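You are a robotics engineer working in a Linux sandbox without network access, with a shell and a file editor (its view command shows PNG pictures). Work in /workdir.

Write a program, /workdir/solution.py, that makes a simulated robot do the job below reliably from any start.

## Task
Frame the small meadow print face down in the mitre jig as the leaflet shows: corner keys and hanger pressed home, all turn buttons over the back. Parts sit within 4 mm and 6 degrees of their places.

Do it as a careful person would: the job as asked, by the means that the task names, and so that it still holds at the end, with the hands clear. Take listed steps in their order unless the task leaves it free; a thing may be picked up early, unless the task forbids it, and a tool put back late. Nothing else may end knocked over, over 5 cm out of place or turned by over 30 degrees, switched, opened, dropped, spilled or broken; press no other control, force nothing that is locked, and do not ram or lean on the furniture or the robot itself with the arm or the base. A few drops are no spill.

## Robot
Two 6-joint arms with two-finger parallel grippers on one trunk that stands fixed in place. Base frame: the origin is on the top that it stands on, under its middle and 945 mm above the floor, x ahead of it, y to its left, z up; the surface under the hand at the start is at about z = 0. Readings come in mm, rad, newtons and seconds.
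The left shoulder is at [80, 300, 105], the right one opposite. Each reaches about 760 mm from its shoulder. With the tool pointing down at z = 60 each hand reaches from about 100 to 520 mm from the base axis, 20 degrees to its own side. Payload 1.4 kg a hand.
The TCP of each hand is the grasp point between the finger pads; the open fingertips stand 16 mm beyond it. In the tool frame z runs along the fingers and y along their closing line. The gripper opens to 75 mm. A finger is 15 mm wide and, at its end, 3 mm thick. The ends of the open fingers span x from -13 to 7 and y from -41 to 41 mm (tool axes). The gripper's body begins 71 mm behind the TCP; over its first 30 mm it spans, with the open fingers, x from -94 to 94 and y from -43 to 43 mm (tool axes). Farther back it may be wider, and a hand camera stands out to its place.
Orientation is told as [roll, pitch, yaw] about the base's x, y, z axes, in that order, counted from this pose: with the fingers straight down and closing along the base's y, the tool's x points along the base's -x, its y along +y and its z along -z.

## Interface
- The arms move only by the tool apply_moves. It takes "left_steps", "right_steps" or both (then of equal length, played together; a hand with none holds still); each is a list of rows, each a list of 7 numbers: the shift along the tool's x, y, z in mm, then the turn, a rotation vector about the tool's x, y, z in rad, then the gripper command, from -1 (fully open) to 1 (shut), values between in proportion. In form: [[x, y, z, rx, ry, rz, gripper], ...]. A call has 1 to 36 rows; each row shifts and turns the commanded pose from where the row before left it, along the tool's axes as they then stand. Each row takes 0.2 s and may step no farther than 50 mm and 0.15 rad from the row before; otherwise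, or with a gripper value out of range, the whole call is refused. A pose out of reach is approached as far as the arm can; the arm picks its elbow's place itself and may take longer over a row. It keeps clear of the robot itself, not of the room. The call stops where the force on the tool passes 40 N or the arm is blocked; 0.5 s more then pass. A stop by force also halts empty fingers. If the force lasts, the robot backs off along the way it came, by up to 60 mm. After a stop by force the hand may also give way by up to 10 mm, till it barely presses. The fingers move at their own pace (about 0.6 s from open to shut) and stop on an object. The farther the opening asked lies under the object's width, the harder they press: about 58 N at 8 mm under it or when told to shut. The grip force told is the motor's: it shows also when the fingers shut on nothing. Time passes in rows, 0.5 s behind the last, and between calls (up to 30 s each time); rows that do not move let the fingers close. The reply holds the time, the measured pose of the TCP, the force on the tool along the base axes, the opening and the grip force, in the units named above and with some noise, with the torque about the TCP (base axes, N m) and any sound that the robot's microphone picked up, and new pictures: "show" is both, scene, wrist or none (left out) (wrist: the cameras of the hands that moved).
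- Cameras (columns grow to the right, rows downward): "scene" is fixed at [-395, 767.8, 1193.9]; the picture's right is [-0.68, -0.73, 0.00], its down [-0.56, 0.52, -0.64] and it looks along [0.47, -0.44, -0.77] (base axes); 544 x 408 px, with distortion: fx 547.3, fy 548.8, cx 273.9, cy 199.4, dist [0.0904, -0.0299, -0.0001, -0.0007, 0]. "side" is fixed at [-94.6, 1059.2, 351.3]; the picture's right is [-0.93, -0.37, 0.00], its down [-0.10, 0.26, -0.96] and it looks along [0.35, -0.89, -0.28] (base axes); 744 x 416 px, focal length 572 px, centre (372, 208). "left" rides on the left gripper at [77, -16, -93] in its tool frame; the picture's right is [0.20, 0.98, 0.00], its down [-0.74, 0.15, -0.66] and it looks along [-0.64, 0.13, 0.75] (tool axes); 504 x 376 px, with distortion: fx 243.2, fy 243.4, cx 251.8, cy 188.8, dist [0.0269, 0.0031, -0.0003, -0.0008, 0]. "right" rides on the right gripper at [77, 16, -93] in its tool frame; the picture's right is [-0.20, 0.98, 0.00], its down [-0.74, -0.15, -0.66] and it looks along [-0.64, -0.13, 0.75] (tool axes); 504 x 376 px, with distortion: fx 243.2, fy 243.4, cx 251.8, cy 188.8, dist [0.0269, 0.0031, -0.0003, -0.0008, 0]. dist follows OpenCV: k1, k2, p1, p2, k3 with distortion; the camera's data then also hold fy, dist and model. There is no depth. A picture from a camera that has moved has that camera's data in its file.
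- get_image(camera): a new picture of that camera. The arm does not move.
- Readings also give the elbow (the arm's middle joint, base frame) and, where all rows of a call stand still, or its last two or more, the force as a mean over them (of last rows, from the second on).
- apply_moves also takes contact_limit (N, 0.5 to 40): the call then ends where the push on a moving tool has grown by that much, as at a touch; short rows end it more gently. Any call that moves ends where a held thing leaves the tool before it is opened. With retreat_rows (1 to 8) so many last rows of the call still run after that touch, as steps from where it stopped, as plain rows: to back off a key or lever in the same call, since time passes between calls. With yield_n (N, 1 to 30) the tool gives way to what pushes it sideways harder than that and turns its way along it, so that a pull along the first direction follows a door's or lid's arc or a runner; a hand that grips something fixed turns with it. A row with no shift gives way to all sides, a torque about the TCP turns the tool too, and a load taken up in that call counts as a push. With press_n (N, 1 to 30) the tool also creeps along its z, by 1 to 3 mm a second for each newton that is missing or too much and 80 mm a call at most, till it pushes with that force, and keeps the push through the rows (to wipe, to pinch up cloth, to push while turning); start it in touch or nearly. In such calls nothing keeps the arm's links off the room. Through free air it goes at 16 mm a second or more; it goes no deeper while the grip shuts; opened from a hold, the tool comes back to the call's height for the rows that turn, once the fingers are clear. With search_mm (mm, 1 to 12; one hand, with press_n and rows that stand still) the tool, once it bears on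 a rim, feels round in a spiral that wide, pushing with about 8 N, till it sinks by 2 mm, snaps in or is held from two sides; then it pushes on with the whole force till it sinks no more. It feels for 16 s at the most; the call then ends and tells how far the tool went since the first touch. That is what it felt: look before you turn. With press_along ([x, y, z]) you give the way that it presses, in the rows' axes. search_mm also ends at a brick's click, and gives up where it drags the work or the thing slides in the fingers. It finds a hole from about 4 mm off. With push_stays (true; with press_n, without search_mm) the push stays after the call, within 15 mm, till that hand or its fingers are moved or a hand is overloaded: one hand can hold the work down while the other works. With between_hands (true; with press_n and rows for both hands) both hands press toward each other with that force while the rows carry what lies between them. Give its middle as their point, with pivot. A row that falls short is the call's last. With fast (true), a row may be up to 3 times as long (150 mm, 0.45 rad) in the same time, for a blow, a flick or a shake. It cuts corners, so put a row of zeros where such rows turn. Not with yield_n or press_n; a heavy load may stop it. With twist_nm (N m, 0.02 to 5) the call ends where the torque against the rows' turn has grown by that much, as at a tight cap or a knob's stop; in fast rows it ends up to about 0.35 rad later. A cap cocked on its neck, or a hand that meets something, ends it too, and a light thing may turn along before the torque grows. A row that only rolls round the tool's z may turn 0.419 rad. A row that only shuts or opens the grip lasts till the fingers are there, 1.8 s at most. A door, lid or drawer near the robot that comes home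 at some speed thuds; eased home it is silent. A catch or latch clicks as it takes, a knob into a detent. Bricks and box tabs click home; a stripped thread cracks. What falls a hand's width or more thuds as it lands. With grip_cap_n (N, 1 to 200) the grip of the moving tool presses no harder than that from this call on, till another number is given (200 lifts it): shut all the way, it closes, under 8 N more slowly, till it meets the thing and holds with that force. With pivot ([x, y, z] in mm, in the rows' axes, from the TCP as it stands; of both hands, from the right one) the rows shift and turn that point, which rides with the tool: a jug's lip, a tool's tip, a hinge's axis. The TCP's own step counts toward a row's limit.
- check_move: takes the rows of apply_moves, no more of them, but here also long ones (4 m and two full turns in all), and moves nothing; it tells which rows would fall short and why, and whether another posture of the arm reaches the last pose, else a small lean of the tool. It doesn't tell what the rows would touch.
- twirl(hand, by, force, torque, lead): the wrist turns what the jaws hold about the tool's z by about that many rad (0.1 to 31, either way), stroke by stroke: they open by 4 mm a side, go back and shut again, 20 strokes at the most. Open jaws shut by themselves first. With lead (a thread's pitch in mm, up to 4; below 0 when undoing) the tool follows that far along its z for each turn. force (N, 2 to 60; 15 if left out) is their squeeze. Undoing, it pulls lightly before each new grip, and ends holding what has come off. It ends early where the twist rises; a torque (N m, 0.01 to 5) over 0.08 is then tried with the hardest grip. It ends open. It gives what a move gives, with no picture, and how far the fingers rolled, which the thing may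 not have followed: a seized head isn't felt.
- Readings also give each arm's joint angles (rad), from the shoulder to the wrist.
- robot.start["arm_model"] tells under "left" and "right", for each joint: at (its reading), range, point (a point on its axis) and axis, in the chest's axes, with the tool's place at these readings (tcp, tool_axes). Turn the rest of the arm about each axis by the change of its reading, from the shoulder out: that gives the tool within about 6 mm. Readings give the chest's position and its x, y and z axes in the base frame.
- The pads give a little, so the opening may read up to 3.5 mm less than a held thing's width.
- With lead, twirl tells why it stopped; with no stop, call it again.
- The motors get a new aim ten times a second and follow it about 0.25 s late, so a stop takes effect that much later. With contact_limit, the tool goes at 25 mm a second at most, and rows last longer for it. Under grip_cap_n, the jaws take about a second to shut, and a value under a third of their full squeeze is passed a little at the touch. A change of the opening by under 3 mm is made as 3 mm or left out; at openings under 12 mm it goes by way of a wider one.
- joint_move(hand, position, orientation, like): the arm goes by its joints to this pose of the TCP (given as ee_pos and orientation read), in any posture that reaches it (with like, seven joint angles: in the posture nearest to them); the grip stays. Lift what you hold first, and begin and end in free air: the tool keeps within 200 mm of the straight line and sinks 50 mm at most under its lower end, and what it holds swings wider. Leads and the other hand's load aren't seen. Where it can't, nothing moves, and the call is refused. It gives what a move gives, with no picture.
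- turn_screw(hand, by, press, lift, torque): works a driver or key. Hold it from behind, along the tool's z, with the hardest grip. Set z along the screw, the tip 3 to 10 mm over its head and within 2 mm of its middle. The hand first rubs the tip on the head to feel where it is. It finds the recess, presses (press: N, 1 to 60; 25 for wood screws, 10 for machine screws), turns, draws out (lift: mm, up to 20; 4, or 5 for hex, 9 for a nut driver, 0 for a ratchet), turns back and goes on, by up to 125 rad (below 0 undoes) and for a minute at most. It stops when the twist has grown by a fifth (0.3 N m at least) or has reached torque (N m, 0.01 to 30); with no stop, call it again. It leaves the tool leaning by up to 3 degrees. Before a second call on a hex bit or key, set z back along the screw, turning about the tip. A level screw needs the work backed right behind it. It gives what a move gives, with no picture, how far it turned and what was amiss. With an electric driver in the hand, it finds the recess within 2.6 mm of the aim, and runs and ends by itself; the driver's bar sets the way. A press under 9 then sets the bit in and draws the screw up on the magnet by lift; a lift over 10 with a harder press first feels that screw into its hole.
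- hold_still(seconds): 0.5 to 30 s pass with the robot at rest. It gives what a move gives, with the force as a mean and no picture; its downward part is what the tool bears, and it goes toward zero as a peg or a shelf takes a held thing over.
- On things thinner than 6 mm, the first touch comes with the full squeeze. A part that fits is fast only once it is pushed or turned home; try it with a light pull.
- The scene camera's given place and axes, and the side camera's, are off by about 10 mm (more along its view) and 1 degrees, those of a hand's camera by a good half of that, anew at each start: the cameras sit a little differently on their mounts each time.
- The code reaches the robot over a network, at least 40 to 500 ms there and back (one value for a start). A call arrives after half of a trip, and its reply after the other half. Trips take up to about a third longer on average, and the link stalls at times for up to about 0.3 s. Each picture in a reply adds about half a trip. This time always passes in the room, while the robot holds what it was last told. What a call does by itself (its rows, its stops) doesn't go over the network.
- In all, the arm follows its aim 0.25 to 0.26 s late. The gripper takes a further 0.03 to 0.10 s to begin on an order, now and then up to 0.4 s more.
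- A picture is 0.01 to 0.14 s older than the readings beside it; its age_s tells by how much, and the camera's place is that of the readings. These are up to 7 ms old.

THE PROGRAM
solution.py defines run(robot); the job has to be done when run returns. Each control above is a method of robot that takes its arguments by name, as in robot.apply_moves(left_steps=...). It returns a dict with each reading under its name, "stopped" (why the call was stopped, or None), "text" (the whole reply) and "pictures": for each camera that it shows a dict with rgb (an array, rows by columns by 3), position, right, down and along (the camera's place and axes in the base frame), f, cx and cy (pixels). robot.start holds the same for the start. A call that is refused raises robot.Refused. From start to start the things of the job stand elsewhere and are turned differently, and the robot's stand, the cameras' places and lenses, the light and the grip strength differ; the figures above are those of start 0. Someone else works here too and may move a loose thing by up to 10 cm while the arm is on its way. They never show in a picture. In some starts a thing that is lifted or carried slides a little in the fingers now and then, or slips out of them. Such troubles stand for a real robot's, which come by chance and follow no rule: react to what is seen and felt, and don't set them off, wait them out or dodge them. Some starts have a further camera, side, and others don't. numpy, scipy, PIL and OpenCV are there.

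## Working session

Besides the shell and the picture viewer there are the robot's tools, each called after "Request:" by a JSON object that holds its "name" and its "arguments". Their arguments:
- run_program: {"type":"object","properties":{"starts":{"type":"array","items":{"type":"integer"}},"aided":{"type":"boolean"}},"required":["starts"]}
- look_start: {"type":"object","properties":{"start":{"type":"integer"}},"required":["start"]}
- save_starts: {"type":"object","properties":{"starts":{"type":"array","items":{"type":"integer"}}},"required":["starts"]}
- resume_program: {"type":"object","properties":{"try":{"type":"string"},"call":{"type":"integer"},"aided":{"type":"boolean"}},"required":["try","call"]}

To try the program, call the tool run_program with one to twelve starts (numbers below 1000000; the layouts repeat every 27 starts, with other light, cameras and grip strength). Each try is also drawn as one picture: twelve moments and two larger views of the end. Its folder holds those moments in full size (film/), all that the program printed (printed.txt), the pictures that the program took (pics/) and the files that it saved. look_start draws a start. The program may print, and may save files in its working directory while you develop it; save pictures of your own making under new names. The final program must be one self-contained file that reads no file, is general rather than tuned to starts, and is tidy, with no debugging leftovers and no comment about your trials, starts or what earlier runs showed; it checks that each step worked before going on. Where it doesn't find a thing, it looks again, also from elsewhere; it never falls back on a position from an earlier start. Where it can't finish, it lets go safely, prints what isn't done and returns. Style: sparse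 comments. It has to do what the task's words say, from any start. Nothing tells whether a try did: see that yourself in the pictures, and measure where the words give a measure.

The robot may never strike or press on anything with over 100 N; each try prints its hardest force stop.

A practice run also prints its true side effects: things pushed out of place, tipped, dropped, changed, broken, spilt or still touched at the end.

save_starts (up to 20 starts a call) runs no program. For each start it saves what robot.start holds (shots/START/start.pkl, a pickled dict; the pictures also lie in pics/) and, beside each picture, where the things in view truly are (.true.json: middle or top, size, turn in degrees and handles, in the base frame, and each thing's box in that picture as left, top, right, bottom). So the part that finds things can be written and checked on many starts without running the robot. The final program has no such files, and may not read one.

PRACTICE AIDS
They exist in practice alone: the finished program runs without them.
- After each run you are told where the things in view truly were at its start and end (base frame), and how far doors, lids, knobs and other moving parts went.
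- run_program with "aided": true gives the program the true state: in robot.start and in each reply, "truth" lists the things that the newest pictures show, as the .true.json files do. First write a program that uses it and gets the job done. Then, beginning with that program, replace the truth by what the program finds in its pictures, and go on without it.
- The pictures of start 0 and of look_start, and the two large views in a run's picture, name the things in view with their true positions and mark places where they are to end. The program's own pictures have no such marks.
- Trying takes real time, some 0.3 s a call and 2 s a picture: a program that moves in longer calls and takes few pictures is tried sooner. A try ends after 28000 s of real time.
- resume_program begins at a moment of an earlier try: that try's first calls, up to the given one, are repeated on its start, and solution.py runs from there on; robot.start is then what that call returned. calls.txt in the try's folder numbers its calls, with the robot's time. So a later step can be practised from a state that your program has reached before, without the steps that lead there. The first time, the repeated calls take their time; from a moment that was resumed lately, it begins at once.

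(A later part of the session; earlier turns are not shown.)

```bash
cd /workdir && cat src/f_job.py src/g_things.py
```

```text
# ---------------------------------------------------------------- the job

class Station:
    """The robot, the jig and what stands around them."""

    def __init__(self, robot):
        self.robot, self.reply, self.calibrated, self.snapped = robot, robot.start, False, False
        self.random = np.random.default_rng(0)
        self.left, self.right = Arm(self, 'left'), Arm(self, 'right')
        self.arms = self.left, self.right
        room = np.eye(4)
        self.obstacles = {'bench': box(room, -300, 900, -1200, 1200, -100, 0), 'wall': box(room, 640, 900, -1200, 1200, 0, 900),
                          'leaflet': box(room, 430, 640, -330, 380, 0, 150), 'unseen': box(room, 230, 640, -700, 700, 0, 135)}

    def call(self, name, **arguments):
        reply = getattr(self.robot, name)(**arguments)
        self.snapped |= 'snap' in (reply.get('heard') or '')
        if 'left_ee_pos' in reply:
            self.reply = reply
            for arm in self.arms:
                arm.update(reply)
        return reply

    def look(self, arm):
        return arm.look()

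    def spot_jig(self, pic):
        """The jig's fit in a picture, starting from its arrow on the blue plate."""
        best = None
        for blob in pic.blobs('yellow', 120):
            P = pic.on_level(blob, JIG_LEVEL + PLATE_TOP)
            middle = P.mean(0)
            around = pic.read('blue', middle + np.array(ring(circle(45), 0)))
            if (around > .5).sum() < 9:
                continue
            for yaw in range(0, 360, 20):
                T = flat(middle[0], middle[1], JIG_LEVEL, yaw)
                probes = app(T, ring([(22, 0), (3, 18), (3, -18), (-22, 0), (-12, 20), (-12, -20), (22, 17), (22, -17)], PLATE_TOP))
                if np.nansum((pic.read('yellow', probes) - .5) * np.repeat([1, -1], 4)) > 2.4:
                    fit = Fit([pic], JIG, T, [20, 20, 25, 6, 6, 10], (25, 16, 10, 6, 3, 2))
                    best = fit if best is None or fit.count > best.count else best
        return best if best and best.share > .6 and best.count > 150 else None

    def find_jig(self):
        for arm in self.arms:
            arm.lift(50)
        for arm in self.arms:
            arm.park()
        for y, arm in itertools.product((60, -60, 180), self.arms):
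            fit = self.spot_jig(arm.view((300, y * arm.side, 0), 360, -60 * arm.side, 15))
            if fit:
                return flat(*fit.T[:2, 3], JIG_LEVEL, yaw_of(fit.T))
        raise Failed('the jig was not found')

    def set_jig(self, J):
        self.jig = J
        self.obstacles['jig'] = box(J, -108, 108, -135, 135, -JIG_LEVEL, 0)
        self.obstacles['plate'] = box(J, -58, 58, -84, 84, 0, PLATE_TOP)
        for a, b in itertools.product((1, -1), repeat=2):
            self.obstacles[f'side block {a} {b}'] = box(J, a * 90, a * 104, b * 70, b * 129, 0, 10)
            self.obstacles[f'end block {a} {b}'] = box(J, a * 45, a * 104, b * 115, b * 129, 0, 10)
        self.obstacles['leaflet'] = box(J @ shift(135, 0, -JIG_LEVEL) @ turn(y=27), 0, 200, -225, 225, 0, 320)

    def calibration_poses(self, arm, count):
        """Well spread views of the jig."""
        poses = []
        for _ in range(3000):
            heading, tilt, roll, distance = self.random.uniform((-115, -15, -25, 185), (115, 50, 25, 260))
            T = arm.viewpoint(self.jig[:3, 3], distance, arm.heading_to(self.jig[:3, 3]) + heading, tilt, roll)
            if margin(arm.joints(T)) > .1 and arm.room(T) > 25:
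                poses.append(T)
            if len(poses) == 150:
                break
        Q = np.array([arm.joints(T) for T in poses]) * [3, 2, 2, 1.5, 1.5, 1]
        chosen = [int(norm(Q - Q.mean(0), axis=1).argmin())]
        while len(chosen) < count:
            chosen.append(int(norm(Q[:, None] - Q[chosen], axis=2).min(1).argmax()))
        return [poses[i] for i in sorted(chosen, key=lambda i: Q[i, 5])]

    def calibrate(self):
        """Learns where each camera sits and how each arm's readings err, from views of the jig."""
        rough = self.find_jig()
        self.set_jig(rough)
        self.obstacles['unseen'] = box(rough, -70, 340, -800, -165, -JIG_LEVEL, 123)
        self.obstacles['low'] = box(np.eye(4), 0, 640, -700, 750, 0, 30)
        views, x = [], np.zeros(63)
        for arm in self.arms:
            arm.other.park()
            shots = []
            for i, T in enumerate(self.calibration_poses(arm, 9)):
                arm.gap = (OPEN, 45)[i % 2]
                arm.travel(T)
                shots.append((arm.look(), arm.q, arm.way))
            arm.mount, share = fit_mount([s[0] for s in shots], arm.side)
            for pic, q, way in shots:
                pic = Picture(pic.data, arm.mount, pic.opening, arm.cal.pose(q, way) @ arm.mount)
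                fit = self.spot_jig(pic)
                if fit:
                    views.append((arm.side, q, way, arm.mount @ inv(pic.T) @ fit.T))
            if share < .5 or sum(v[0] == arm.side for v in views) < 5:
                raise Failed(f'the {arm.name} camera could not be calibrated')
            for _ in range(2):
                x, cals, J = fit_calibration(views, rough, x)
            self.left.cal, self.right.cal = cals[1], cals[-1]
            self.set_jig(J)
            arm.gap = OPEN
            arm.park()
        self.calibrated = True


# ---------------------------------------------------------------- finding the loose parts

class Kind:
    """A sort of part: its looks, its extent, and how it can be gripped."""

    def __init__(self, name, shape, extent, balls, width=0., grasps=(), turns=(0,)):
        self.name, self.shape, self.extent, self.balls = name, shape, extent, balls
        self.width, self.grasps, self.turns = width, grasps, turns


class Thing:
    def __init__(self, kind, T, score=0.):
        self.kind, self.T, self.score, self.placed = kind, T, score, False

    def box(self):
        return box(self.T, *self.kind.extent)

    def distance(self, p):
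        return box_gaps(np.array([[*p, 0]]), [self.box()])[0]


def grasp(x, y, z, heading, pitch):
    """Tool pose on a part, with the fingers' lowest corner at height z."""
    return downward((x, y, z + 5.7 * abs(np.sin(rad(pitch)))), heading, pitch) @ shift(z=-TIP)


def moulding_kind(name):
    half = LENGTHS[name] / 2
    balls = np.vstack([beads([(14 - half, 0, 11), (half - 14, 0, 11)], 15, 14), beads([(3 - half, -12, 11), (half - 3, -12, 11)], 5, 60)])
    grasps = [(abs(x) / 20 + (pitch / 14) ** 2, grasp(x, -3, 10.5, heading, pitch))
              for x in (0, 22, -22, 40, -40) for heading in (0, 180) for pitch in (0, 12, 25, 40, -10)]
    return Kind(name, MOULDINGS[name], (-half, half, -15, 15, 0, DEPTH), balls, 24., grasps)


def edge_grasp(name, x, y, direction):
    """Tool pose that pinches a sheet at this point of its edge, the fingers pointing this way in its plane."""
    return flat(x, y, THICKNESS[name] / 2, direction) @ pose(R=np.array([[0., 0, 1], [-1, 0, 0], [0, -1, 0]])) @ shift(z=BITE - TIP)


def sheet_kind(name):
    w, h = SHEET
    outline = ring(rect(-w, w, -h, h, 6), 1)
    balls = np.vstack([beads(outline + outline[:1], 8, 20), beads([(0, -45, 1), (0, 45, 1)], 8, 50)])
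    grasps = [(abs(y + 35) / 40 + abs(pitch) / 15, edge_grasp(name, w, y, 180 + pitch)) for y in (-65, -35, -22) for pitch in (0, 12, 22, 30, 38)]
    return Kind(name, SHEETS[name], (-w, w, -h, h, 0, THICKNESS[name]), balls, THICKNESS[name], grasps)


BITE = 17.
KINDS = {name: moulding_kind(name) for name in LENGTHS} | {name: sheet_kind(name) for name in THICKNESS}
KINDS['key'] = Kind('key', KEY, (-10, 10, -6, 6, 0, 16), beads([(-5, 0, 7), (5, 0, 7)], 7, 10), 20.,
                    [(abs(pitch) / 10, grasp(0, 0, 8, heading, pitch)) for heading in (90, -90) for pitch in (0, 10, 22, 35, -10)],
                    (0, 180))
KINDS['hanger'] = Kind('hanger', HANGER, (-9, 28, -9, 9, 0, 9), beads([(0, 0, 7), (20, 0, 7)], 8, 10), 18.,
                       [((pitch / 12) ** 2 + abs(wrap(heading, 180)) / 30, grasp(0, 0, 1, heading, pitch))
                        for heading in (0, 180, 15, -15, 165, -165) for pitch in (0, 10, 20, 30, -10)])


def lying(T, level):
    return flat(T[0, 3], T[1, 3], level, yaw_of(T))


def spot_mouldings(pics, jig, cell=2.5):
    """Mouldings in these pictures: a match of their footprints in a view from above, then of their outlines."""
    X, Y = np.meshgrid(np.arange(-40, 660, cell), np.arange(-720, 880, cell), indexing='ij')
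    on_jig = (abs(app(inv(jig), np.stack([X, Y, X * 0], -1))[..., :2]) < [108, 135]).all(-1)
    level, total, count = on_jig * (JIG_LEVEL + PLATE_TOP), np.zeros(X.shape), np.zeros(X.shape)
    for pic in pics:
        seen = np.minimum(*[pic.read('solid', np.stack([X, Y, level + z], -1)) for z in (3, 18)])
        weight = ~np.isnan(seen) / (1 + (np.hypot(X - pic.T[0, 3], Y - pic.T[1, 3]) / 200) ** 4)
        total, count = total + weight * np.nan_to_num(seen - .5), count + weight
    top = (total / (count + .01)).astype(np.float32)
    u, v = np.meshgrid(*[np.arange(-56, 57) * cell] * 2, indexing='ij')
    guesses = []
    for name, length in LENGTHS.items():
        scores = []
        for yaw in rad(np.arange(0, 180, 4)):
            along, across = abs(u * np.cos(yaw) + v * np.sin(yaw)) - length / 2, abs(v * np.cos(yaw) - u * np.sin(yaw))
            parts = (along < -20) & (across < 9), (along < -20) & (across > 18) & (across < 26), (along > 0) & (along < 18) & (across < 12)
            kernel = sum(w * part / part.sum() for w, part in zip((1.2, -.5, -.3), parts))
            scores.append(cv2.filter2D(top, -1, kernel.astype(np.float32), borderType=cv2.BORDER_CONSTANT))
        best, yaws = np.max(scores, 0), np.argmax(scores, 0) * 4.
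        for i, j in np.argwhere((best > .42) & (best == cv2.dilate(best, np.ones((9, 9))))):
            guesses.append((best[i, j], KINDS[name], flat(X[i, j], Y[i, j], level[i, j], yaws[i, j])))
    found = []
    for _, kind, T in sorted(guesses, key=lambda g: -g[0])[:24]:
        if any(thing.distance(T[:3, 3]) < 3 for thing in found):
            continue
        others = [(thing.kind.shape, thing.T) for thing in found]
        near = sorted((pic for pic in pics if pic.pixels(app(T, [(x, 0, 10) for x in (-80, -40, 0, 40, 80)]))[1].sum() > 1),
                      key=lambda pic: norm(pic.T[:3, 3] - T[:3, 3]))[:3]
        slack = [6, 4, 6] if T[2, 3] else [1, .5, .5]
        fit = max((Fit(near, kind.shape.among(S, others), S, [10, 5, *slack, 4], (10, 6, 4, 2))
                   for S in (T @ shift(y=3), T @ turn(z=180) @ shift(y=3))), key=lambda fit: fit.share)
        fit = best_fit(near, kind.shape.among(fit.T, others), [fit.T @ shift(x) for x in (0, 6, -6)], [5, 2, *slack, 1], good=.7)
        beyond = app(fit.T, [[(a * (kind.extent[1] + 6), -6, z) for z in (2, 11, 20)] for a in (1, -1)])
        if fit.share > .5 and fit.count > 60 and np.any([pic.read('solid', beyond) < .2 for pic in pics], (0, 2)).all():
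            found.append(Thing(kind, fit.T if T[2, 3] else lying(fit.T, 0), fit.share * fit.count ** .5))
    return found


def spot_small(pic, ground):
    """Keys and hangers in a picture, by the silhouettes of its brass-coloured patches."""
    found = []
    for blob in pic.blobs('brass', 35):
        level = ground(pic, blob.mean(0))
        if level is None:
            continue
        middle = pic.on_level(blob.mean(0), level + 7)
        distance = norm(middle - pic.T[:3, 3])
        if distance > 430 or not 100 < len(blob) * (distance / pic.f[0]) ** 2 < 900:
            continue
        r = int(30 * pic.f[0] / distance)
        uv = (blob.mean(0).round() + np.stack(np.meshgrid(*[np.arange(-r, r + 1, 1 + r // 25)] * 2), -1)).reshape(-1, 2)
        uv = uv[(uv >= 0).all(1) & (uv < pic.size).all(1)]
        uv = uv[grab(pic.hidden, uv) < .5]
        D, brass = pic.ray(uv), grab(pic.maps['brass'], uv)
        guesses = []
        for kind in KINDS['key'], KINDS['hanger']:
            for yaw in range(0, 360 // len(kind.turns), 12):
                T = flat(middle[0], middle[1], level, yaw) @ shift(-np.mean(kind.extent[:2]) * .7)
                inside = kind.shape.seen_material(inv(pic.T) @ T, D) != 'none'
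                guesses.append((np.minimum(inside, brass).sum() / np.maximum(inside, brass).sum(), kind, T))
        fits = [(Fit([pic], kind.shape, T, [4, 4, .5, .5, .5, 12], (5, 3, 2, 2)), kind)
                for overlap, kind, T in sorted(guesses, key=lambda g: -g[0])[:5] if overlap > .5]
        if fits:
            fit, kind = max(fits, key=lambda f: f[0].share)
            if fit.share > .6 and fit.count > 14:
                found.append(Thing(kind, lying(fit.T, level), fit.share * fit.count ** .5))
    return found


def rack_shape(names):
    shape = Shape().join(HOLDER)
    for name in set(names) - {'glazing'}:
        shape.join(SHEETS[name], in_rack(name))
    return shape


def spot_rack(pic, names):
    """Fit of the rack with these sheets in it, from the best match of its brown parts."""
    shape, best, guesses = rack_shape(names), None, []
    for blob in sorted(pic.blobs('solid', 350), key=len, reverse=True):
        guess = pic.on_level(blob.mean(0), 35)
        if 200 < guess[0] < 640 and all(norm(guess - other) > 110 for other in guesses):
            guesses.append(guess)
    for guess in guesses[:2]:
        middle, r = pic.pixels(np.array([[*guess[:2], 50.]]))[0][0], int(190 * pic.f[0] / norm(pic.T[:3, 3] - guess))
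        uv = (middle + np.stack(np.meshgrid(*[np.arange(-r, r, max(3, r // 22))] * 2), -1)).reshape(-1, 2)
        uv = uv[(uv >= 0).all(1) & (uv < pic.size).all(1)]
        uv = uv[grab(pic.hidden, uv) < .5] if len(uv) else uv
        if len(uv) < 200:
            continue
        D, brown = pic.ray(uv), grab(pic.maps['solid'], uv)

        def score(v):
            seen = shape.seen_material(inv(pic.T) @ flat(v[0], v[1], 0, v[2]), D)
            return np.where((seen == 'holder') | (seen == 'back'), brown - .45, -.2 * brown * (seen != 'none')).sum()

        starts = [np.array([guess[0] + x, guess[1] + y, yaw]) for x in (-50, 0, 50) for y in range(-90, 91, 18) for yaw in (-30, -15, 0, 15, 30)]
        for v in sorted(starts, key=score)[-3:]:
            for step in 16, 8, 8, 4, 4, 2:
                v = max((v + np.array(d) * [1.5, .7, .5] * step for d in itertools.product((0, -1, 1), repeat=3)), key=score)
            fit = Fit([pic], shape, flat(v[0], v[1], 0, v[2]), [6, 6, 2, .4, .4, 3], (9, 6, 4, 3, 2))
            best = fit if best is None or fit.count * fit.share > best.count * best.share else best
    return best if best and best.share > .55 and best.count > 150 else None
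```

```bash
cd /workdir && cat src/h_handling.py
```

```text
# ---------------------------------------------------------------- picking and placing

class Lost(Failed):
    """A part is not where it was."""


class Handler(Station):
    """Keeps track of the loose parts and carries them."""

    def __init__(self, robot):
        super().__init__(robot)
        self.things, self.rack, self.racked, self.floor = [], None, {}, PLATE_TOP

    def put(self, thing, T):
        thing.T = T
        self.obstacles[thing] = thing.box()
        if thing not in self.things:
            self.things.append(thing)

    def forget(self, thing):
        self.things.remove(thing)
        del self.obstacles[thing]

    def named(self, *names):
        return [thing for thing in self.things if thing.kind.name in names]

    def scene(self, thing, T):
        """The thing's shape at T among whatever may hide it."""
        held = [arm.load for arm in self.arms]
        others = [(t.kind.shape, t.T) for t in self.things if t is not thing and t not in held and t.distance(T[:3, 3]) < 170]
        return thing.kind.shape.among(T, others + [(JIG, self.jig)] * bool(norm(T[:2, 3] - self.jig[:2, 3]) < 200))

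    def level_at(self, p):
        x, y, _ = abs(app(inv(self.jig), p))
        if any(thing.placed and thing.distance([*p[:2], JIG_LEVEL + LIP]) < -3 for thing in self.named(*LENGTHS)):
            return JIG_LEVEL + DEPTH
        return JIG_LEVEL + self.floor if x < 60 and y < 86 else JIG_LEVEL if x < 108 and y < 135 else 0.

    def ground(self, pic, uv):
        """Height of the ground under a small brass part at this pixel; None where the brass belongs to something else."""
        fixed = [app(self.jig @ slot, (x, 2, 0)) for name, slot in SIDES.values() for x in PIVOTS[name]]
        fixed += [thing.T[:3, 3] for thing in self.named('key') if thing.placed]
        if norm((pic.on_level(uv, JIG_LEVEL + DEPTH + 3) - fixed)[:, :2], axis=1).min() < 21:
            return None
        if self.floor == PLATE_TOP and norm((pic.on_level(uv, JIG_LEVEL + PLATE_TOP) - self.jig[:3, 3])[:2]) < 28:
            return None
        levels = JIG_LEVEL + DEPTH, JIG_LEVEL + self.floor, JIG_LEVEL
        level = next((z for z in levels if self.level_at(pic.on_level(uv, z + 7)) == z), 0.)
        ball = np.array([[*pic.on_level(uv, level + 7), 0]])
        return level if box_gaps(ball, [self.obstacles['leaflet'], self.obstacles['holder']]).min() > 0 else None

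    def spot(self, pics, names):
        """Adds the parts of these sorts that are new in the pictures."""
        long = names[0] in LENGTHS
        for thing in spot_mouldings(pics, self.jig) if long else spot_small(pics[-1], self.ground):
            rivals = [other for other in self.named(*(LENGTHS if long else ('key', 'hanger'))) if other.distance(thing.T[:3, 3]) < 9]
            if -20 < thing.T[0, 3] < 600 and all(not other.placed and other.score < thing.score for other in rivals):
                for other in rivals:
                    self.forget(other)
                self.put(thing, thing.T)

    def find_rack(self):
        self.racked = self.racked or {name: Thing(KINDS[name], None) for name in THICKNESS}
        for y, heading in (-350, 0), (-250, 15), (-450, -10), (-350, 25), (-350, -25), (-150, 0), (-550, 0):
            fit = spot_rack(self.right.view(np.array([420., self.jig[1, 3] + y, 40]), 340, heading, 15, 15), self.racked)
            if fit:
                return self.set_rack(lying(fit.T, 0))
        raise Failed('the sheets were not found')

    def set_rack(self, T):
        self.rack = T
        self.obstacles.pop('unseen', None)
        self.obstacles['holder'] = box(T, -60, 60, -95, 95, 0, 26)
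        for name, thing in self.racked.items():
            self.put(thing, T @ in_rack(name))

    def vantages(self, arm, cells):
        """Poses from which this arm's camera looks at the bench, each with how well it shows each cell."""
        pic, found = Picture(arm.picture.data, arm.mount, OPEN), []
        for _ in range(700):
            x, y, heading, tilt, roll, distance = self.random.uniform((80, -150, -115, -15, -35, 270), (480, 680, 115, 40, 35, 370))
            target = np.array([x, y * arm.side, 0])
            T = arm.viewpoint(target, distance, arm.heading_to(target) + heading, tilt, roll)
            q = arm.joints(T)
            if margin(q) > .05 and T[2, 3] > 150 and arm.clearance(q, OPEN, other=False) > 25:
                pic.T = T @ arm.mount
                rays = cells - pic.T[:3, 3]
                seen = pic.pixels(cells)[1] & ~covered(rays, moved(pose(-pic.T[:3, 3]), arm.balls(q)[-14:]))
                if self.racked:
                    M, half = box(self.rack, -90, 90, -82, 78, 0, 134)
                    seen &= cast(np.c_[np.vstack([np.eye(3), -np.eye(3)]), -np.tile(half, 2)] @ M, pic.T[:3, 3], rays) > 1
                found.append((arm, T, seen * ramp(norm(rays, axis=1), 470, 380) * ramp(-rays[:, 2] / norm(rays, axis=1), .55, .75)))
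        return found

    def search(self, wanted, near, spread=230.):
        """Looks over the bench, first around a place, till the wanted number of each sort is known."""
        cells = np.array([(x, y, 10.) for x in range(20, 620, 25) for y in range(-640, 760, 25)])
        cells = cells[(abs(app(inv(self.jig), cells)[:, :2] - [400, 0]) > [270, 220]).any(1)]
        weight = np.exp(-.5 * (norm((cells - near)[:, :2], axis=1) / spread) ** 2) + .01
        pics, vantages = [], []
        while any(len(self.named(name)) < n for name, n in wanted.items()):
            if len(pics) == 20:
                raise Failed('not found: ' + ', '.join(name for name, n in wanted.items() if len(self.named(name)) < n))
            vantages = vantages or [v for arm in self.arms for v in self.vantages(arm, cells)]
            arm, T, seen = vantages.pop(int(np.argmax([v[2] @ weight for v in vantages])))
            arm.gap = OPEN
            arm.travel(T)
            pics.append(self.look(arm))
            weight *= 1 - .85 * seen
            self.spot(pics[-6:], list(wanted))

    def look(self, arm):
        """A picture; if the jig is in it, it corrects the arm's idea of where it is."""
        pic = arm.look()
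        if self.calibrated and norm(pic.T[:3, 3] - self.jig[:3, 3]) < 330:
            for holder in self.arms:
                if holder.load:
                    holder.load.T = holder.T @ holder.hold
            others = [(t.kind.shape, t.T) for t in self.things if t.distance(self.jig[:3, 3]) < 170]
            fit = Fit([pic], JIG.among(self.jig, others), self.jig, [.7, .7, .5, .1, .1, .12], (5, 3, 2, 2))
            say('anchor', fit.share, fit.count, tw(inv(self.jig) @ fit.T))
            if fit.share > .6 and fit.count > 50:
                arm.fix = self.jig @ inv(fit.T) @ arm.fix
                pic.T = arm.T @ arm.mount
        return pic

    def refit(self, thing, pics, slack=(5, 5, 1.2, .5, .5, 5)):
        starts = [thing.T @ shift(x) for x in (0, -4, 4, -9, 9)]
        fit = best_fit(pics, self.scene(thing, thing.T), starts, slack, (10, 7, 5, 3, 2))
        say('refit', fit.share, fit.count, tw(inv(thing.T) @ fit.T))
        return fit.T if fit.share > .55 and fit.count > 14 else None

    def grips(self, thing, T, among=None):
        """Cost of each grip, an arm and the number of a grasp, by which the thing can be taken or left at T."""
        costs, ground = {}, ('low', 'bench', 'plate', 'jig', *(t for t in self.named(*THICKNESS) if t.placed))
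        for arm, i in itertools.product(self.arms, range(len(thing.kind.grasps))) if among is None else among:
            cost, G = thing.kind.grasps[i]
            q = arm.joints(T @ G)
            spare = margin(q) if margin(q) < .02 else min(margin(q), margin(arm.joints(shift(z=22) @ T @ G)))
            if spare > .02:
                room = arm.clearance(q, thing.kind.width + 12, (thing, *ground), False)
                if room > 1:
                    costs[arm, i] = cost + .15 / min(spare, .3) + 6 / min(room, 8)
        return costs

    def rests(self, thing, on_plate):
        """Free places to change the grip at: on the jig's centre plate, or on the bench beside the jig."""
        if not on_plate:
            side = np.sign(thing.T[1, 3] - self.jig[1, 3])
            places = [flat(x, side * y, -JIG_LEVEL, yaw) for x in (-60, 10) for y in (200, 270, 340) for yaw in range(0, 360, 20)]
        elif thing.kind.name in LENGTHS:
            places = [flat(0, y, PLATE_TOP, yaw) for y in (0, 12, 24, 38, -24) for yaw in range(0, 360, 15)]
        else:
            places = [flat(x, y, self.floor, yaw) for x, y in ((0, 55), (0, -55), (-30, -45), (-30, 45)) for yaw in range(0, 360, 30)]
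        skip = thing, 'low', 'bench', *('plate', 'jig', *self.named(*THICKNESS)) * on_plate
        boxes = [b for name, b in self.obstacles.items() if name not in skip]
        return [self.jig @ T for T in places if box_gaps(moved(self.jig @ T, thing.kind.balls), boxes).min() > (4 if on_plate else 15)]

    def plan(self, thing, goal, failed):
        """Cost, grip and end of the first carry on the best way to the goal, and whether it is the last."""
        starts = {grip: cost + 6 * failed[grip] for grip, cost in self.grips(thing, thing.T).items()}
        onward, rests = {}, []

        def offer(T, grips, extra, last):
            for grip, cost in grips.items():
                if grip not in onward or cost + extra < onward[grip][0]:
                    onward[grip] = cost + extra, T, last

        def best(grips):
            ways = [(cost + onward[grip][0], grip, *onward[grip][1:]) for grip, cost in grips.items() if grip in onward]
            return min(ways, key=lambda way: way[0], default=(np.inf, None, None, False))

        for angle in thing.kind.turns:
            offer(goal @ turn(z=angle), self.grips(thing, goal @ turn(z=angle)), 0, True)
        for on_plate, any_grip, enough in (True, False, 12), (False, False, 25), (True, True, 999), (False, True, 999):
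            if not starts or best(starts)[0] < enough:
                break
            among = None if any_grip else list(starts | onward)
            rests += [(T, self.grips(thing, T, among)) for T in self.rests(thing, on_plate)]
            for T, grips in rests * 2:
                offer(T, grips, 7 + best(grips)[0], False)
        return best(starts)

    def pick(self, arm, thing, G):
        """Looks again from close by and grips; False if the thing lies elsewhere now."""
        kind = thing.kind
        arm.gap = OPEN
        arm.travel(arm.above(thing.T @ G, 60))
        for height in (16,) if kind.name in LENGTHS else (20, 16):
            T = self.refit(thing, [self.look(arm)])
            if T is None:
                raise Lost(f'the {kind.name} is gone')
            distance, angle = apart(T, thing.T)
            level = self.level_at(T[:3, 3])
            self.put(thing, lying(T, (T[2, 3] + level) / 2) if abs(T[2, 3] - level) < 4 and T[2, 2] > np.cos(rad(2)) else T)
            if distance > 9 or angle > 12:
                return False
            goal = thing.T @ G
            arm.gap = kind.width + 15
            arm.move(shift(z=height) @ goal)
        arm.settle(shift(z=16) @ goal, 1.5, 3, 1.5, tries=4)
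        arm.move(goal)
        arm.settle(goal, 1, 1, 1.5, tries=4)
        if apart(arm.T, goal)[0] < 3.5:
            hold = inv(arm.T) @ thing.T
            arm.fingers(0)
            say('grip', arm.opening, tw(inv(goal) @ arm.T))
            if -4.5 < arm.opening - kind.width < 2:
                arm.load, arm.hold = thing, squared(hold, G)
                arm.lift(65)
                return True
            arm.fingers(kind.width + 15)
        arm.lift(60)
        raise Lost(f'the {kind.name} was missed')

    def check_hold(self, arm):
        """Measures how the load sits in the fingers; gives the picture."""
        thing = arm.load
        if arm.opening < thing.kind.width - 5:
            raise Slipped(f'the {thing.kind.name} slipped out')
        pic = self.look(arm)
        T, hand = arm.T @ arm.hold, inv(arm.hold)
        pads = T @ flat(*app(hand, (0, 0, TIP - 4)), yaw_of(hand @ turn(z=90)) + 90)
        spins = (0, 12, -12, 24, -24, 36, -36) if thing.kind.name == 'hanger' else (0,)
        spin = 5 if len(spins) > 1 else .2
        shape = Shape().join(thing.kind.shape, inv(pads) @ T)
        starts = [T @ turn(z=a) @ inv(T) @ pads @ shift(x) for x in (0, -3, 3) for a in spins]
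        fit = best_fit([pic], shape, starts, [2, .2, .8, .2, .6, spin], good=.9)
        if fit.share < .75:
            tilts = (0,) if thing.kind.name == 'key' else (0, -10, 10, -20, 20)
            starts = [pads @ shift(x) @ turn(y=a) for a in tilts for x in (0, -6, 6, -12, 12)]
            slid = best_fit([pic], shape, starts, [5, .2, 4, .2, 8 if len(tilts) > 1 else 1, spin], (16, 11, 7, 5, 3, 2))
            fit = slid if slid.share > fit.share + .08 else fit
        say('hold', fit.share, fit.count, tw(inv(pads) @ fit.T))
        if fit.share > .5:
            arm.hold = inv(arm.T) @ fit.T @ inv(pads) @ T
        return pic

    def let_go(self, arm, T):
        thing = arm.load
        arm.fingers(thing.kind.width + 11)
        arm.load = None
        self.put(thing, T)

    def bear(self, arm, T, across=None, **tolerances):
        """Takes the load straight to this pose, closely if a tolerance is given; gives its offset from it."""
        arm.move(T @ inv(arm.hold), 8)
        if across:
            arm.settle(T @ inv(arm.hold), across, point=arm.hold[:3, 3], **tolerances)
        return self.offset(arm, T)

    def offset(self, arm, T):
        error = inv(T) @ arm.T @ arm.hold
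        say('offset', tw(error), arm.force)
        return error[:3, 3]

    def stand_back(self, arm, thing):
        """Rises from a thing that was let go, and looks from two sides how it lies."""
        arm.lift(25)
        arm.gap = OPEN
        arm.lift(35)
        pics, middle = [self.look(arm)], thing.T[:3, 3]
        heading = yaw_of(arm.T @ pose(R=DOWN))
        heading += 75 * np.sign(wrap(arm.heading_to(middle) - heading))
        pics.append(arm.view(middle, 150 + thing.kind.extent[1] / 2, heading, 10))
        T = self.refit(thing, pics, (3, 3, 3, 3, 3, 3))
        if T is None:
            raise Lost(f'the {thing.kind.name} is not where it was put')
        self.put(thing, T)

    def set_down(self, arm, goal):
        thing = arm.load
        self.bear(arm, shift(z=7) @ goal, 1.5, height=3, angle=1.5, tries=3)
        self.bear(arm, shift(z=-1.5) @ goal)
        self.let_go(arm, lying(arm.T @ arm.hold, goal[2, 3]))
        arm.lift(40)

    def carry(self, arm, goal):
        arm.travel(arm.above(goal @ inv(arm.hold), 45))
        self.check_hold(arm)

    def put_aside(self, arm):
        """Sets the load down at the nearest free place that the arm reaches with it as it is held."""
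        thing = arm.load
        ground = 'low', 'bench', 'plate', 'jig', *self.named(*THICKNESS)
        for T in sorted(self.rests(thing, True) + self.rests(thing, False), key=lambda T: sum(apart(T, arm.T @ arm.hold))):
            tool = T @ inv(arm.hold)
            if min(margin(arm.joints(shift(z=z) @ tool)) for z in (0, 30)) > .08 and arm.room(tool, thing.kind.width + 12, ground) > 3:
                self.carry(arm, T)
                return self.set_down(arm, T)
        raise Failed(f'there is no place for the {thing.kind.name}')

    def recover(self, arm, thing, trouble):
        """Frees the hand after a mishap; gives the place where the thing is likeliest to be."""
        try:
            if isinstance(trouble, (Lost, Slipped)):
                raise trouble
            if not arm.load:
                arm.fingers(max(arm.gap, thing.kind.width + 11))
            if arm.clearance(arm.q, other=False) < 5:
                arm.lift(35)
            if arm.load:
                self.put_aside(arm)
        except (Lost, Slipped):
            self.forget(thing)
            if arm.load:
                thing.T, arm.load = arm.T, None
        return thing.T[:3, 3]

    def next_carry(self, goals, failed):
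        """The first goal to which a way is known, the part for it, and the way."""
        for k, (name, goal) in enumerate(goals):
            loose = [thing for thing in self.named(name) if not thing.placed]
            loose = [thing for thing in loose if thing.distance(goal[:3, 3]) < 10] or loose
            way, thing = min(((self.plan(thing, goal, failed), thing) for thing in loose), key=lambda pair: pair[0][0])
            if way[0] < np.inf:
                say('plan', name, thing.T[:3, 3], way[0], way[1][0].name, way[1][1], way[2][:3, 3], yaw_of(way[2]), way[3])
                return k, thing, way[1:]

    def fit_all(self, goals, fit_in, near):
        """Brings a part of the named sort to each goal, where fit_in sets it in and tells whether that worked."""
        wanted, failed, spread = Counter(name for name, _ in goals), Counter(), 230.
        for _ in range(8 + 4 * len(goals)):
            self.search(wanted, near, spread)
            found = self.next_carry(goals, failed)
            if not found:
                say('TROUBLE no way', [(t.kind.name, t.T[:3, 3]) for t in self.named(*wanted) if not t.placed])
                failed['no way'] += 1
                if failed['no way'] > 2:
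                    break
                for thing in [thing for thing in self.named(*wanted) if not thing.placed]:
                    self.forget(thing)
                continue
            k, thing, ((arm, i), T, last) = found
            try:
                if self.pick(arm, thing, thing.kind.grasps[i][1]):
                    self.carry(arm, T)
                    if not last:
                        self.set_down(arm, T)
                    elif fit_in(arm, T):
                        thing.placed, failed = True, Counter()
                        del goals[k]
                        if not goals:
                            return
                    else:
                        say('TROUBLE not home')
                        failed[arm, i] += 1
            except Failed as trouble:
                say('TROUBLE', trouble)
                failed[arm, i] += 1
                near, spread = self.recover(arm, thing, trouble), 90.
        raise Failed(f'a {goals[0][0]} could not be fitted')


def squared(hold, G):
    """How a thing sits once the pads have centred and aligned it: only the shifts and the turn in their plane remain."""
    v = untwist(hold @ G)
    return twist(v * [1, 0, 1, 0, 1, 0]) @ inv(G)
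```

```bash
cd /workdir && cat src/i_frame.py src/j_sheets.py
```

```text
# ---------------------------------------------------------------- the frame

class Joiner(Handler):
    """Lays the mouldings and keys their corners."""

    def lay_moulding(self, arm, goal):
        thing = arm.load
        for offset, across in ((0, -6, 28), 1.5), ((0, -6, 15), None), ((0, -.6, 14), 1.), ((0, 0, 9), .6):
            self.bear(arm, goal @ pose(offset), across, height=2, angle=.6, tries=5)
        tool = goal @ inv(arm.hold)
        for radius, height in (3, 8), (6, 2), (10, 4), (10, 7):
            arm.wiggle(shift(z=-5) @ tool, radius, 3, shift(z=height) @ tool)
            if self.offset(arm, goal)[2] < .8:
                break
        self.let_go(arm, goal)
        self.stand_back(arm, thing)
        ends = [(x, 0, 0) for x in thing.kind.extent[:2]]
        return (abs(app(inv(goal) @ thing.T, ends) - ends) < [2, 1.6, 2.3]).all()

    def enter(self, arm, goal, height):
        """Lowers the load into a close fit that begins this high over the goal; gives the height at which it stays."""
        arm.dip(shift(z=height) @ goal @ inv(arm.hold), arm.hold[:3, 3], 3.5, 3.5)
        tool = shift(z=-3) @ goal @ inv(arm.hold)
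        arm.move(tool, 4)
        if self.offset(arm, goal)[2] > height - 3.5:
            arm.wiggle(tool, 6)
        if height - 5 < self.offset(arm, goal)[2] < height - 2.5:
            arm.push(14)
        return self.offset(arm, goal)[2]

    def insert(self, arm, goal, height, hover, locate):
        """Sets the load into the fit that locate finds, trying beside it after a miss; gives its place."""
        self.snapped = False
        for x, y in [(0, 0)] * 2 + circle(1.3, n=4) + circle(2.4, n=6):
            self.bear(arm, shift(z=height + hover) @ goal, 1.5, height=2, angle=1, tries=4)
            pic = self.check_hold(arm)
            goal, ray = locate(arm, pic, goal), (arm.T @ arm.hold)[:3, 3] - pic.T[:3, 3]
            stay = self.enter(arm, goal @ shift(x, y), height)
            if self.snapped or stay < height - 3.5:
                return goal @ shift(x, y)
            if stay > height:  # an early touch: the load hangs farther along the camera's ray than it seemed
                arm.hold = inv(arm.T) @ pose(ray / ray[2] * (height - 1 - stay) * .8) @ arm.T @ arm.hold
            arm.lift(hover + 3)
        raise Failed(f'the {arm.load.kind.name} does not go in')

    def press_home(self, arm, top):
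        """Pushes on a point with the shut fingertips till something snaps."""
        tool = pose(top + [0, 0, 4], arm.T[:3, :3]) @ shift(z=-TIP)
        arm.move(shift(z=14) @ tool)
        arm.fingers(0)
        arm.move(tool)
        arm.settle(tool, 1, 2, 2, tries=5)
        arm.push(30)
        arm.move(shift(z=14) @ tool)

    def find_slot(self, arm, pic, goal):
        corner = goal @ shift(z=-16)
        slot = Fit([pic], KEY_SLOT.among(corner, [(KEY, arm.T @ arm.hold)]), corner, [1, 1, .2, 0, 0, .7], (4, 3, 2, 2))
        say('slot', slot.share, slot.count, tw(inv(corner) @ slot.T))
        return lying(slot.T, goal[2, 3]) if slot.share > .5 else goal

    def press_key(self, arm, goal):
        thing = arm.load
        home = shift(z=-8) @ self.insert(arm, self.find_slot(arm, arm.picture, goal), 6, 8, self.find_slot)
        self.let_go(arm, home)
        for _ in range(2):
            if not self.snapped:
                self.press_home(arm, app(home, (0, 0, 17)))
        if self.snapped:
            arm.lift(20)
            return True
        self.stand_back(arm, thing)
        say('key', tw(inv(home) @ thing.T))
        return apart(home, thing.T)[0] < 1.8

    def lay_mouldings(self):
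        self.find_rack()
        self.fit_all([(name, self.jig @ slot) for name, slot in SIDES.values()], self.lay_moulding, self.jig[:3, 3] + [0, 330, 0])

    def set_keys(self):
        near = self.jig[:3, 3] + [-40, -300, 0]
        self.search({'key': 4, 'hanger': 1}, near)
        self.fit_all([('key', self.jig @ corner @ shift(z=16)) for corner in CORNERS], self.press_key, near)


# ---------------------------------------------------------------- the sheets

class Stacker(Joiner):
    """The right hand draws each sheet from the rack and passes it to the left, which lays it in like a lid."""

    def draw(self, name):
        """Takes a sheet out of the rack; gives the grasp."""
        arm, thing = self.right, self.racked[name]
        for attempt in range(6):
            costs = {i: cost for (by, i), cost in self.grips(thing, thing.T).items()
                     if by is arm and margin(arm.joints(shift(z=50) @ thing.T @ thing.kind.grasps[i][1])) > .02}
            if not costs:
                raise Failed(f'the {name} is out of reach')
            G = thing.kind.grasps[min(costs, key=costs.get)][1]
            say('draw', name, min(costs, key=costs.get), list(costs))
            arm.gap = OPEN
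            arm.travel(shift(z=50) @ thing.T @ G)
            starts = [thing.T @ shift(z=z) for z in (0, -4, 4)]
            fit = best_fit([self.look(arm)], self.scene(thing, thing.T), starts, [.5, .7, 2, .5, 1, .2], (8, 6, 4, 3, 2), .75)
            say('racked', fit.share, fit.count, tw(inv(thing.T) @ fit.T))
            if fit.share > .55:
                self.put(thing, fit.T)
            elif attempt % 2 == 0:
                self.find_rack()
                continue
            goal = thing.T @ G
            arm.gap = 26
            arm.move(shift(z=20) @ goal)
            arm.settle(shift(z=20) @ goal, 1.5, 3, 1.5, tries=4)
            arm.move(goal, 8)
            arm.settle(goal, 1, 1, 1.5, tries=4)
            if apart(arm.T, goal)[0] < 4:
                hold = inv(arm.T) @ thing.T
                arm.fingers(0)
                say('grip', arm.opening, tw(inv(goal) @ arm.T))
                if self.pinches(arm, thing):
                    arm.load, arm.hold = thing, squared(hold, G)
                    del self.racked[name], self.obstacles[thing]
                    arm.move(shift(z=35) @ goal, 8)
                    arm.move(self.clear_of_rack(thing) @ inv(arm.hold), 15)
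                    return
                arm.fingers(26)
            arm.move(shift(z=50) @ goal)
            self.find_rack()
        raise Failed(f'the {name} could not be taken')

    def clear_of_rack(self, thing):
        """The nearest pose in a drawn sheet's own plane at which it is clear of the others."""
        arm, rack = self.right, [box(self.rack, -89, 89, -95, 95, 0, 133)]
        middle = self.rack @ pose(app(inv(self.rack), thing.T[:3, 3]))
        for back, up, pitch in sorted(itertools.product(range(0, 241, 40), (50, 100, 155, 185), (0, 12, 24, 36)), key=sum):
            T = middle @ shift(-back, 0, up) @ turn(y=-pitch) @ inv(middle) @ thing.T
            if box_gaps(moved(T, thing.kind.balls), rack).min() > 12 and \
                    min(map(margin, arm.line(T @ inv(arm.hold)))) > .02 and arm.room(T @ inv(arm.hold)) > 12:
                return T
        return shift(z=15) @ arm.T @ arm.hold

    def pinches(self, arm, thing):
        return .4 < arm.opening < thing.kind.width + 1.5

    def hand_over(self, G):
        giver, taker = self.right, self.left
        thing, options = giver.load, []
        for _ in range(600):
            x, y, z, yaw, pitch, roll = self.random.uniform((280, -150, 200, -80, 0, 25), (380, 100, 280, -20, 40, 60))
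            S = flat(x, y, z, yaw) @ turn(roll, pitch) @ pose(R=in_rack('back')[:3, :3])
            qs = [arm.joints(T @ shift(z=back)) for arm, T in ((giver, S @ inv(giver.hold)), (taker, S @ G)) for back in (0, -45)]
            if min(map(margin, qs)) > .15:
                room = min(giver.clearance(qs[0], other=False), taker.clearance(qs[2], 30, other=False),
                           ball_gap(giver.balls(qs[0], loaded=False), taker.balls(qs[2], 30)) + 10)
                options.append((min(room, 25) + 20 * min(min(map(margin, qs)), .35) - abs(y - self.jig[1, 3]) / 100, S))
        S = max(options, key=lambda option: option[0])[1]
        say('handover', max(o[0] for o in options), S[:3, 3])
        giver.travel(S @ inv(giver.hold))
        goal = giver.T @ giver.hold @ G
        taker.gap = 30
        taker.travel(goal @ shift(z=-50))
        taker.move(goal, 10)
        taker.settle(goal, 1, 1, 1, tries=5)
        hold = inv(taker.T) @ giver.T @ giver.hold
        taker.fingers(0)
        say('taken', taker.opening, giver.opening, tw(inv(goal) @ taker.T), taker.force, giver.force)
        if not self.pinches(taker, thing):
            raise Failed(f'the {thing.kind.name} was not handed over')
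        giver.fingers(30)
        giver.load, taker.load, taker.hold = None, thing, squared(hold, G)
        giver.move(giver.T @ shift(z=-45))

    def hinged(self, level, angle, gap=0., height=0.):
        """Pose of a sheet that leans with its right edge on this level, so far from the rebate's wall."""
        return self.jig @ shift(0, gap - 90.5, level + height) @ turn(x=angle) @ shift(y=SHEET[1])

    def measure_sheet(self, pic):
        """Learns from the right hand's picture how the sheet sits in the left hand; tells whether it was seen."""
        arm = self.left
        if not self.pinches(arm, arm.load):
            raise Slipped(f'the {arm.load.kind.name} slipped out')
        T = arm.T @ arm.hold
        starts = [T @ shift(x, y) for y in (0, -4, 4) for x in (0, -4, 4)]
        fit = best_fit([pic], self.scene(arm.load, T), starts, [3, 3, 1.5, .7, .7, 1], (8, 6, 4, 3, 2), .92)
        say('sheet', fit.share, fit.count, tw(inv(T) @ fit.T))
        if fit.share > .5:
            arm.hold = inv(arm.T) @ fit.T
        return fit.share > .5

    def lower_edge(self, level):
        """Sets the sheet's right edge down inside the rebate."""
        arm, corners = self.left, [(x, -SHEET[1], 0) for x in (-SHEET[0], SHEET[0])]
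        arm.travel(self.hinged(DEPTH, 22, 8, 24) @ inv(arm.hold))
        self.measure_sheet(self.right.view(app(self.jig, (0, -50, 40)), 205, 95, 10))
        for _ in range(5):
            arm.move(self.hinged(DEPTH, 20, 6, 7) @ inv(arm.hold), 8)
            self.measure_sheet(self.look(self.right))
            for z, height in (DEPTH + 3, 2), (DEPTH - 3, 1.2), (level, 2):
                arm.settle(self.hinged(z, 20, 6) @ inv(arm.hold), .7, height, .7, app(arm.hold, np.mean(corners, 0)), 4)
                say('settled', app(inv(self.jig) @ arm.T @ arm.hold, corners).ravel())
            seen = self.measure_sheet(self.look(self.right))
            x, y, z = app(inv(self.jig) @ arm.T @ arm.hold, corners).T
            say('edge', x, y, z, arm.force)
            if seen and abs(x.mean()) < 1.5 and z.max() < max(level + 2, DEPTH - 4):
                return y.mean() + 90.5
        raise Failed(f'the {arm.load.kind.name} does not enter the frame')

    def slide_off(self, level, distance):
        """Opens, slides the sheet this far to the wall, lowers it on the steepening lower finger and draws that away."""
        arm, gap = self.left, 30.
        G, rest = inv(arm.hold), shift(0, SHEET[1], arm.load.kind.width / 2 - gap / 2)
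        bite = SHEET[1] - app(G, (0, 0, TIP))[1] + 2
        arm.fingers(gap)
        arm.load = None
        first, poses = (inv(self.jig) @ self.hinged(level, 20) @ rest)[2, 3], []
        for t in np.linspace(0, 1, 16)[1:]:
            z = first + ramp(t, .2, 1) * (DEPTH + 5 + bite * np.sin(rad(50)) - first)
            y = np.sqrt((2 * SHEET[1]) ** 2 - (z - level) ** 2) - 93.5 + (distance + 3) * ramp(t, .2, 0)
            poses.append(self.jig @ shift(0, y, z) @ turn(x=20 + 30 * ramp(t, .2, 1)) @ inv(rest) @ G)
        arm.follow([arm.joints(T) for T in poses])
        say('ramp', bite, tw(inv(poses[-1]) @ arm.T), app(inv(self.jig) @ arm.T, [(0, 15, 16), (0, -15, 16)]).ravel())
        arm.move(shift(y=bite * .65 + 15) @ poses[-1], 4)
        arm.move(shift(0, 55, 50) @ poses[-1])

    def post(self, pic, others=()):
        """Fit of the post on the back, taken to lie flush in the frame."""
        starts = [self.jig @ shift(POST_AT + x, y, DEPTH) for x in (0, 5, -5) for y in (0, 5, -5)]
        fit = best_fit([pic], POST.among(starts[0], others), starts, [5, 5, 0, 0, 0, 0], (8, 5, 3, 2))
        say('post', fit.share, fit.count, tw(inv(starts[0]) @ fit.T))
        return fit.T if fit.share > .6 else None

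    def lies_flat(self, name, pic):
        """A sheet that is in leaves the rebate's edges bare; the back, as brown as they, is judged by its post."""
        if name == 'back':
            T = self.post(pic)
            return T is not None and abs(app(inv(self.jig) @ T, (-POST_AT, 0, 0))[:2]).max() < 2.6
        edges = [(x, 90.5, 21) for x in range(-56, 57, 8)] + [(x, y, DEPTH) for x in (-66.2, 66.2) for y in range(-80, 81, 10)]
        bare = pic.read('solid', app(self.jig, edges))
        say('bare', (bare < .15).sum(), (bare >= .15).sum(), np.sort(bare)[:6])
        return (bare < .15).sum() < 5 and (bare >= .15).sum() > 20

    def rub(self, name, level, radius):
        """Drags a sheet round with the shut fingertips, so that it drops off the rim."""
        at = app(self.jig, (0, 76, level) if name == 'mount' else (-15, 0, level + THICKNESS[name]))
        tools = [(arm, grasp(*at, arm.heading_to(at), pitch)) for pitch in (0, 15, 30) for arm in self.arms]
        arm, tool = next((arm, T) for arm, T in tools if min(margin(arm.joints(shift(z=z) @ T)) for z in (0, 50)) > .08)
        arm.gap = 0
        arm.travel(shift(z=50) @ tool)
        arm.move(shift(z=-4) @ tool, 8)
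        arm.wiggle(shift(z=-6) @ tool, radius)
        say('rubbed', tw(inv(tool) @ arm.T), arm.force)
        arm.move(shift(z=50) @ tool)

    def seat(self, name, level):
        pic = self.look(self.right)
        for radius, heading in (10, 80), (14, 60), (20, 95):
            if self.lies_flat(name, pic):
                return
            self.rub(name, level, radius)
            pic = self.right.view(app(self.jig, (0, 0, DEPTH)), 220, heading, 10, 25)
        if not self.lies_flat(name, pic):
            raise Failed(f'the {name} does not lie flat in the frame')

    def lay_sheet(self, name, level):
        self.draw(name)
        self.hand_over(edge_grasp(name, 24, SHEET[1], -82))
        checkpoint(self, 'handed ' + name)
        self.lay_in(name, level)

    def lay_in(self, name, level):
        thing = self.left.load
        self.slide_off(level, self.lower_edge(level))
        self.put(thing, self.jig @ shift(z=level))
        thing.placed = True
        self.seat(name, level)
        self.floor = level + THICKNESS[name]

    def lay_sheets(self):
        level = LIP
        for name, thickness in THICKNESS.items():
            if name in self.racked:
                self.lay_sheet(name, level)
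            elif self.left.load and self.left.load.kind.name == name: self.lay_in(name, level)  # DEV
            level += thickness
```

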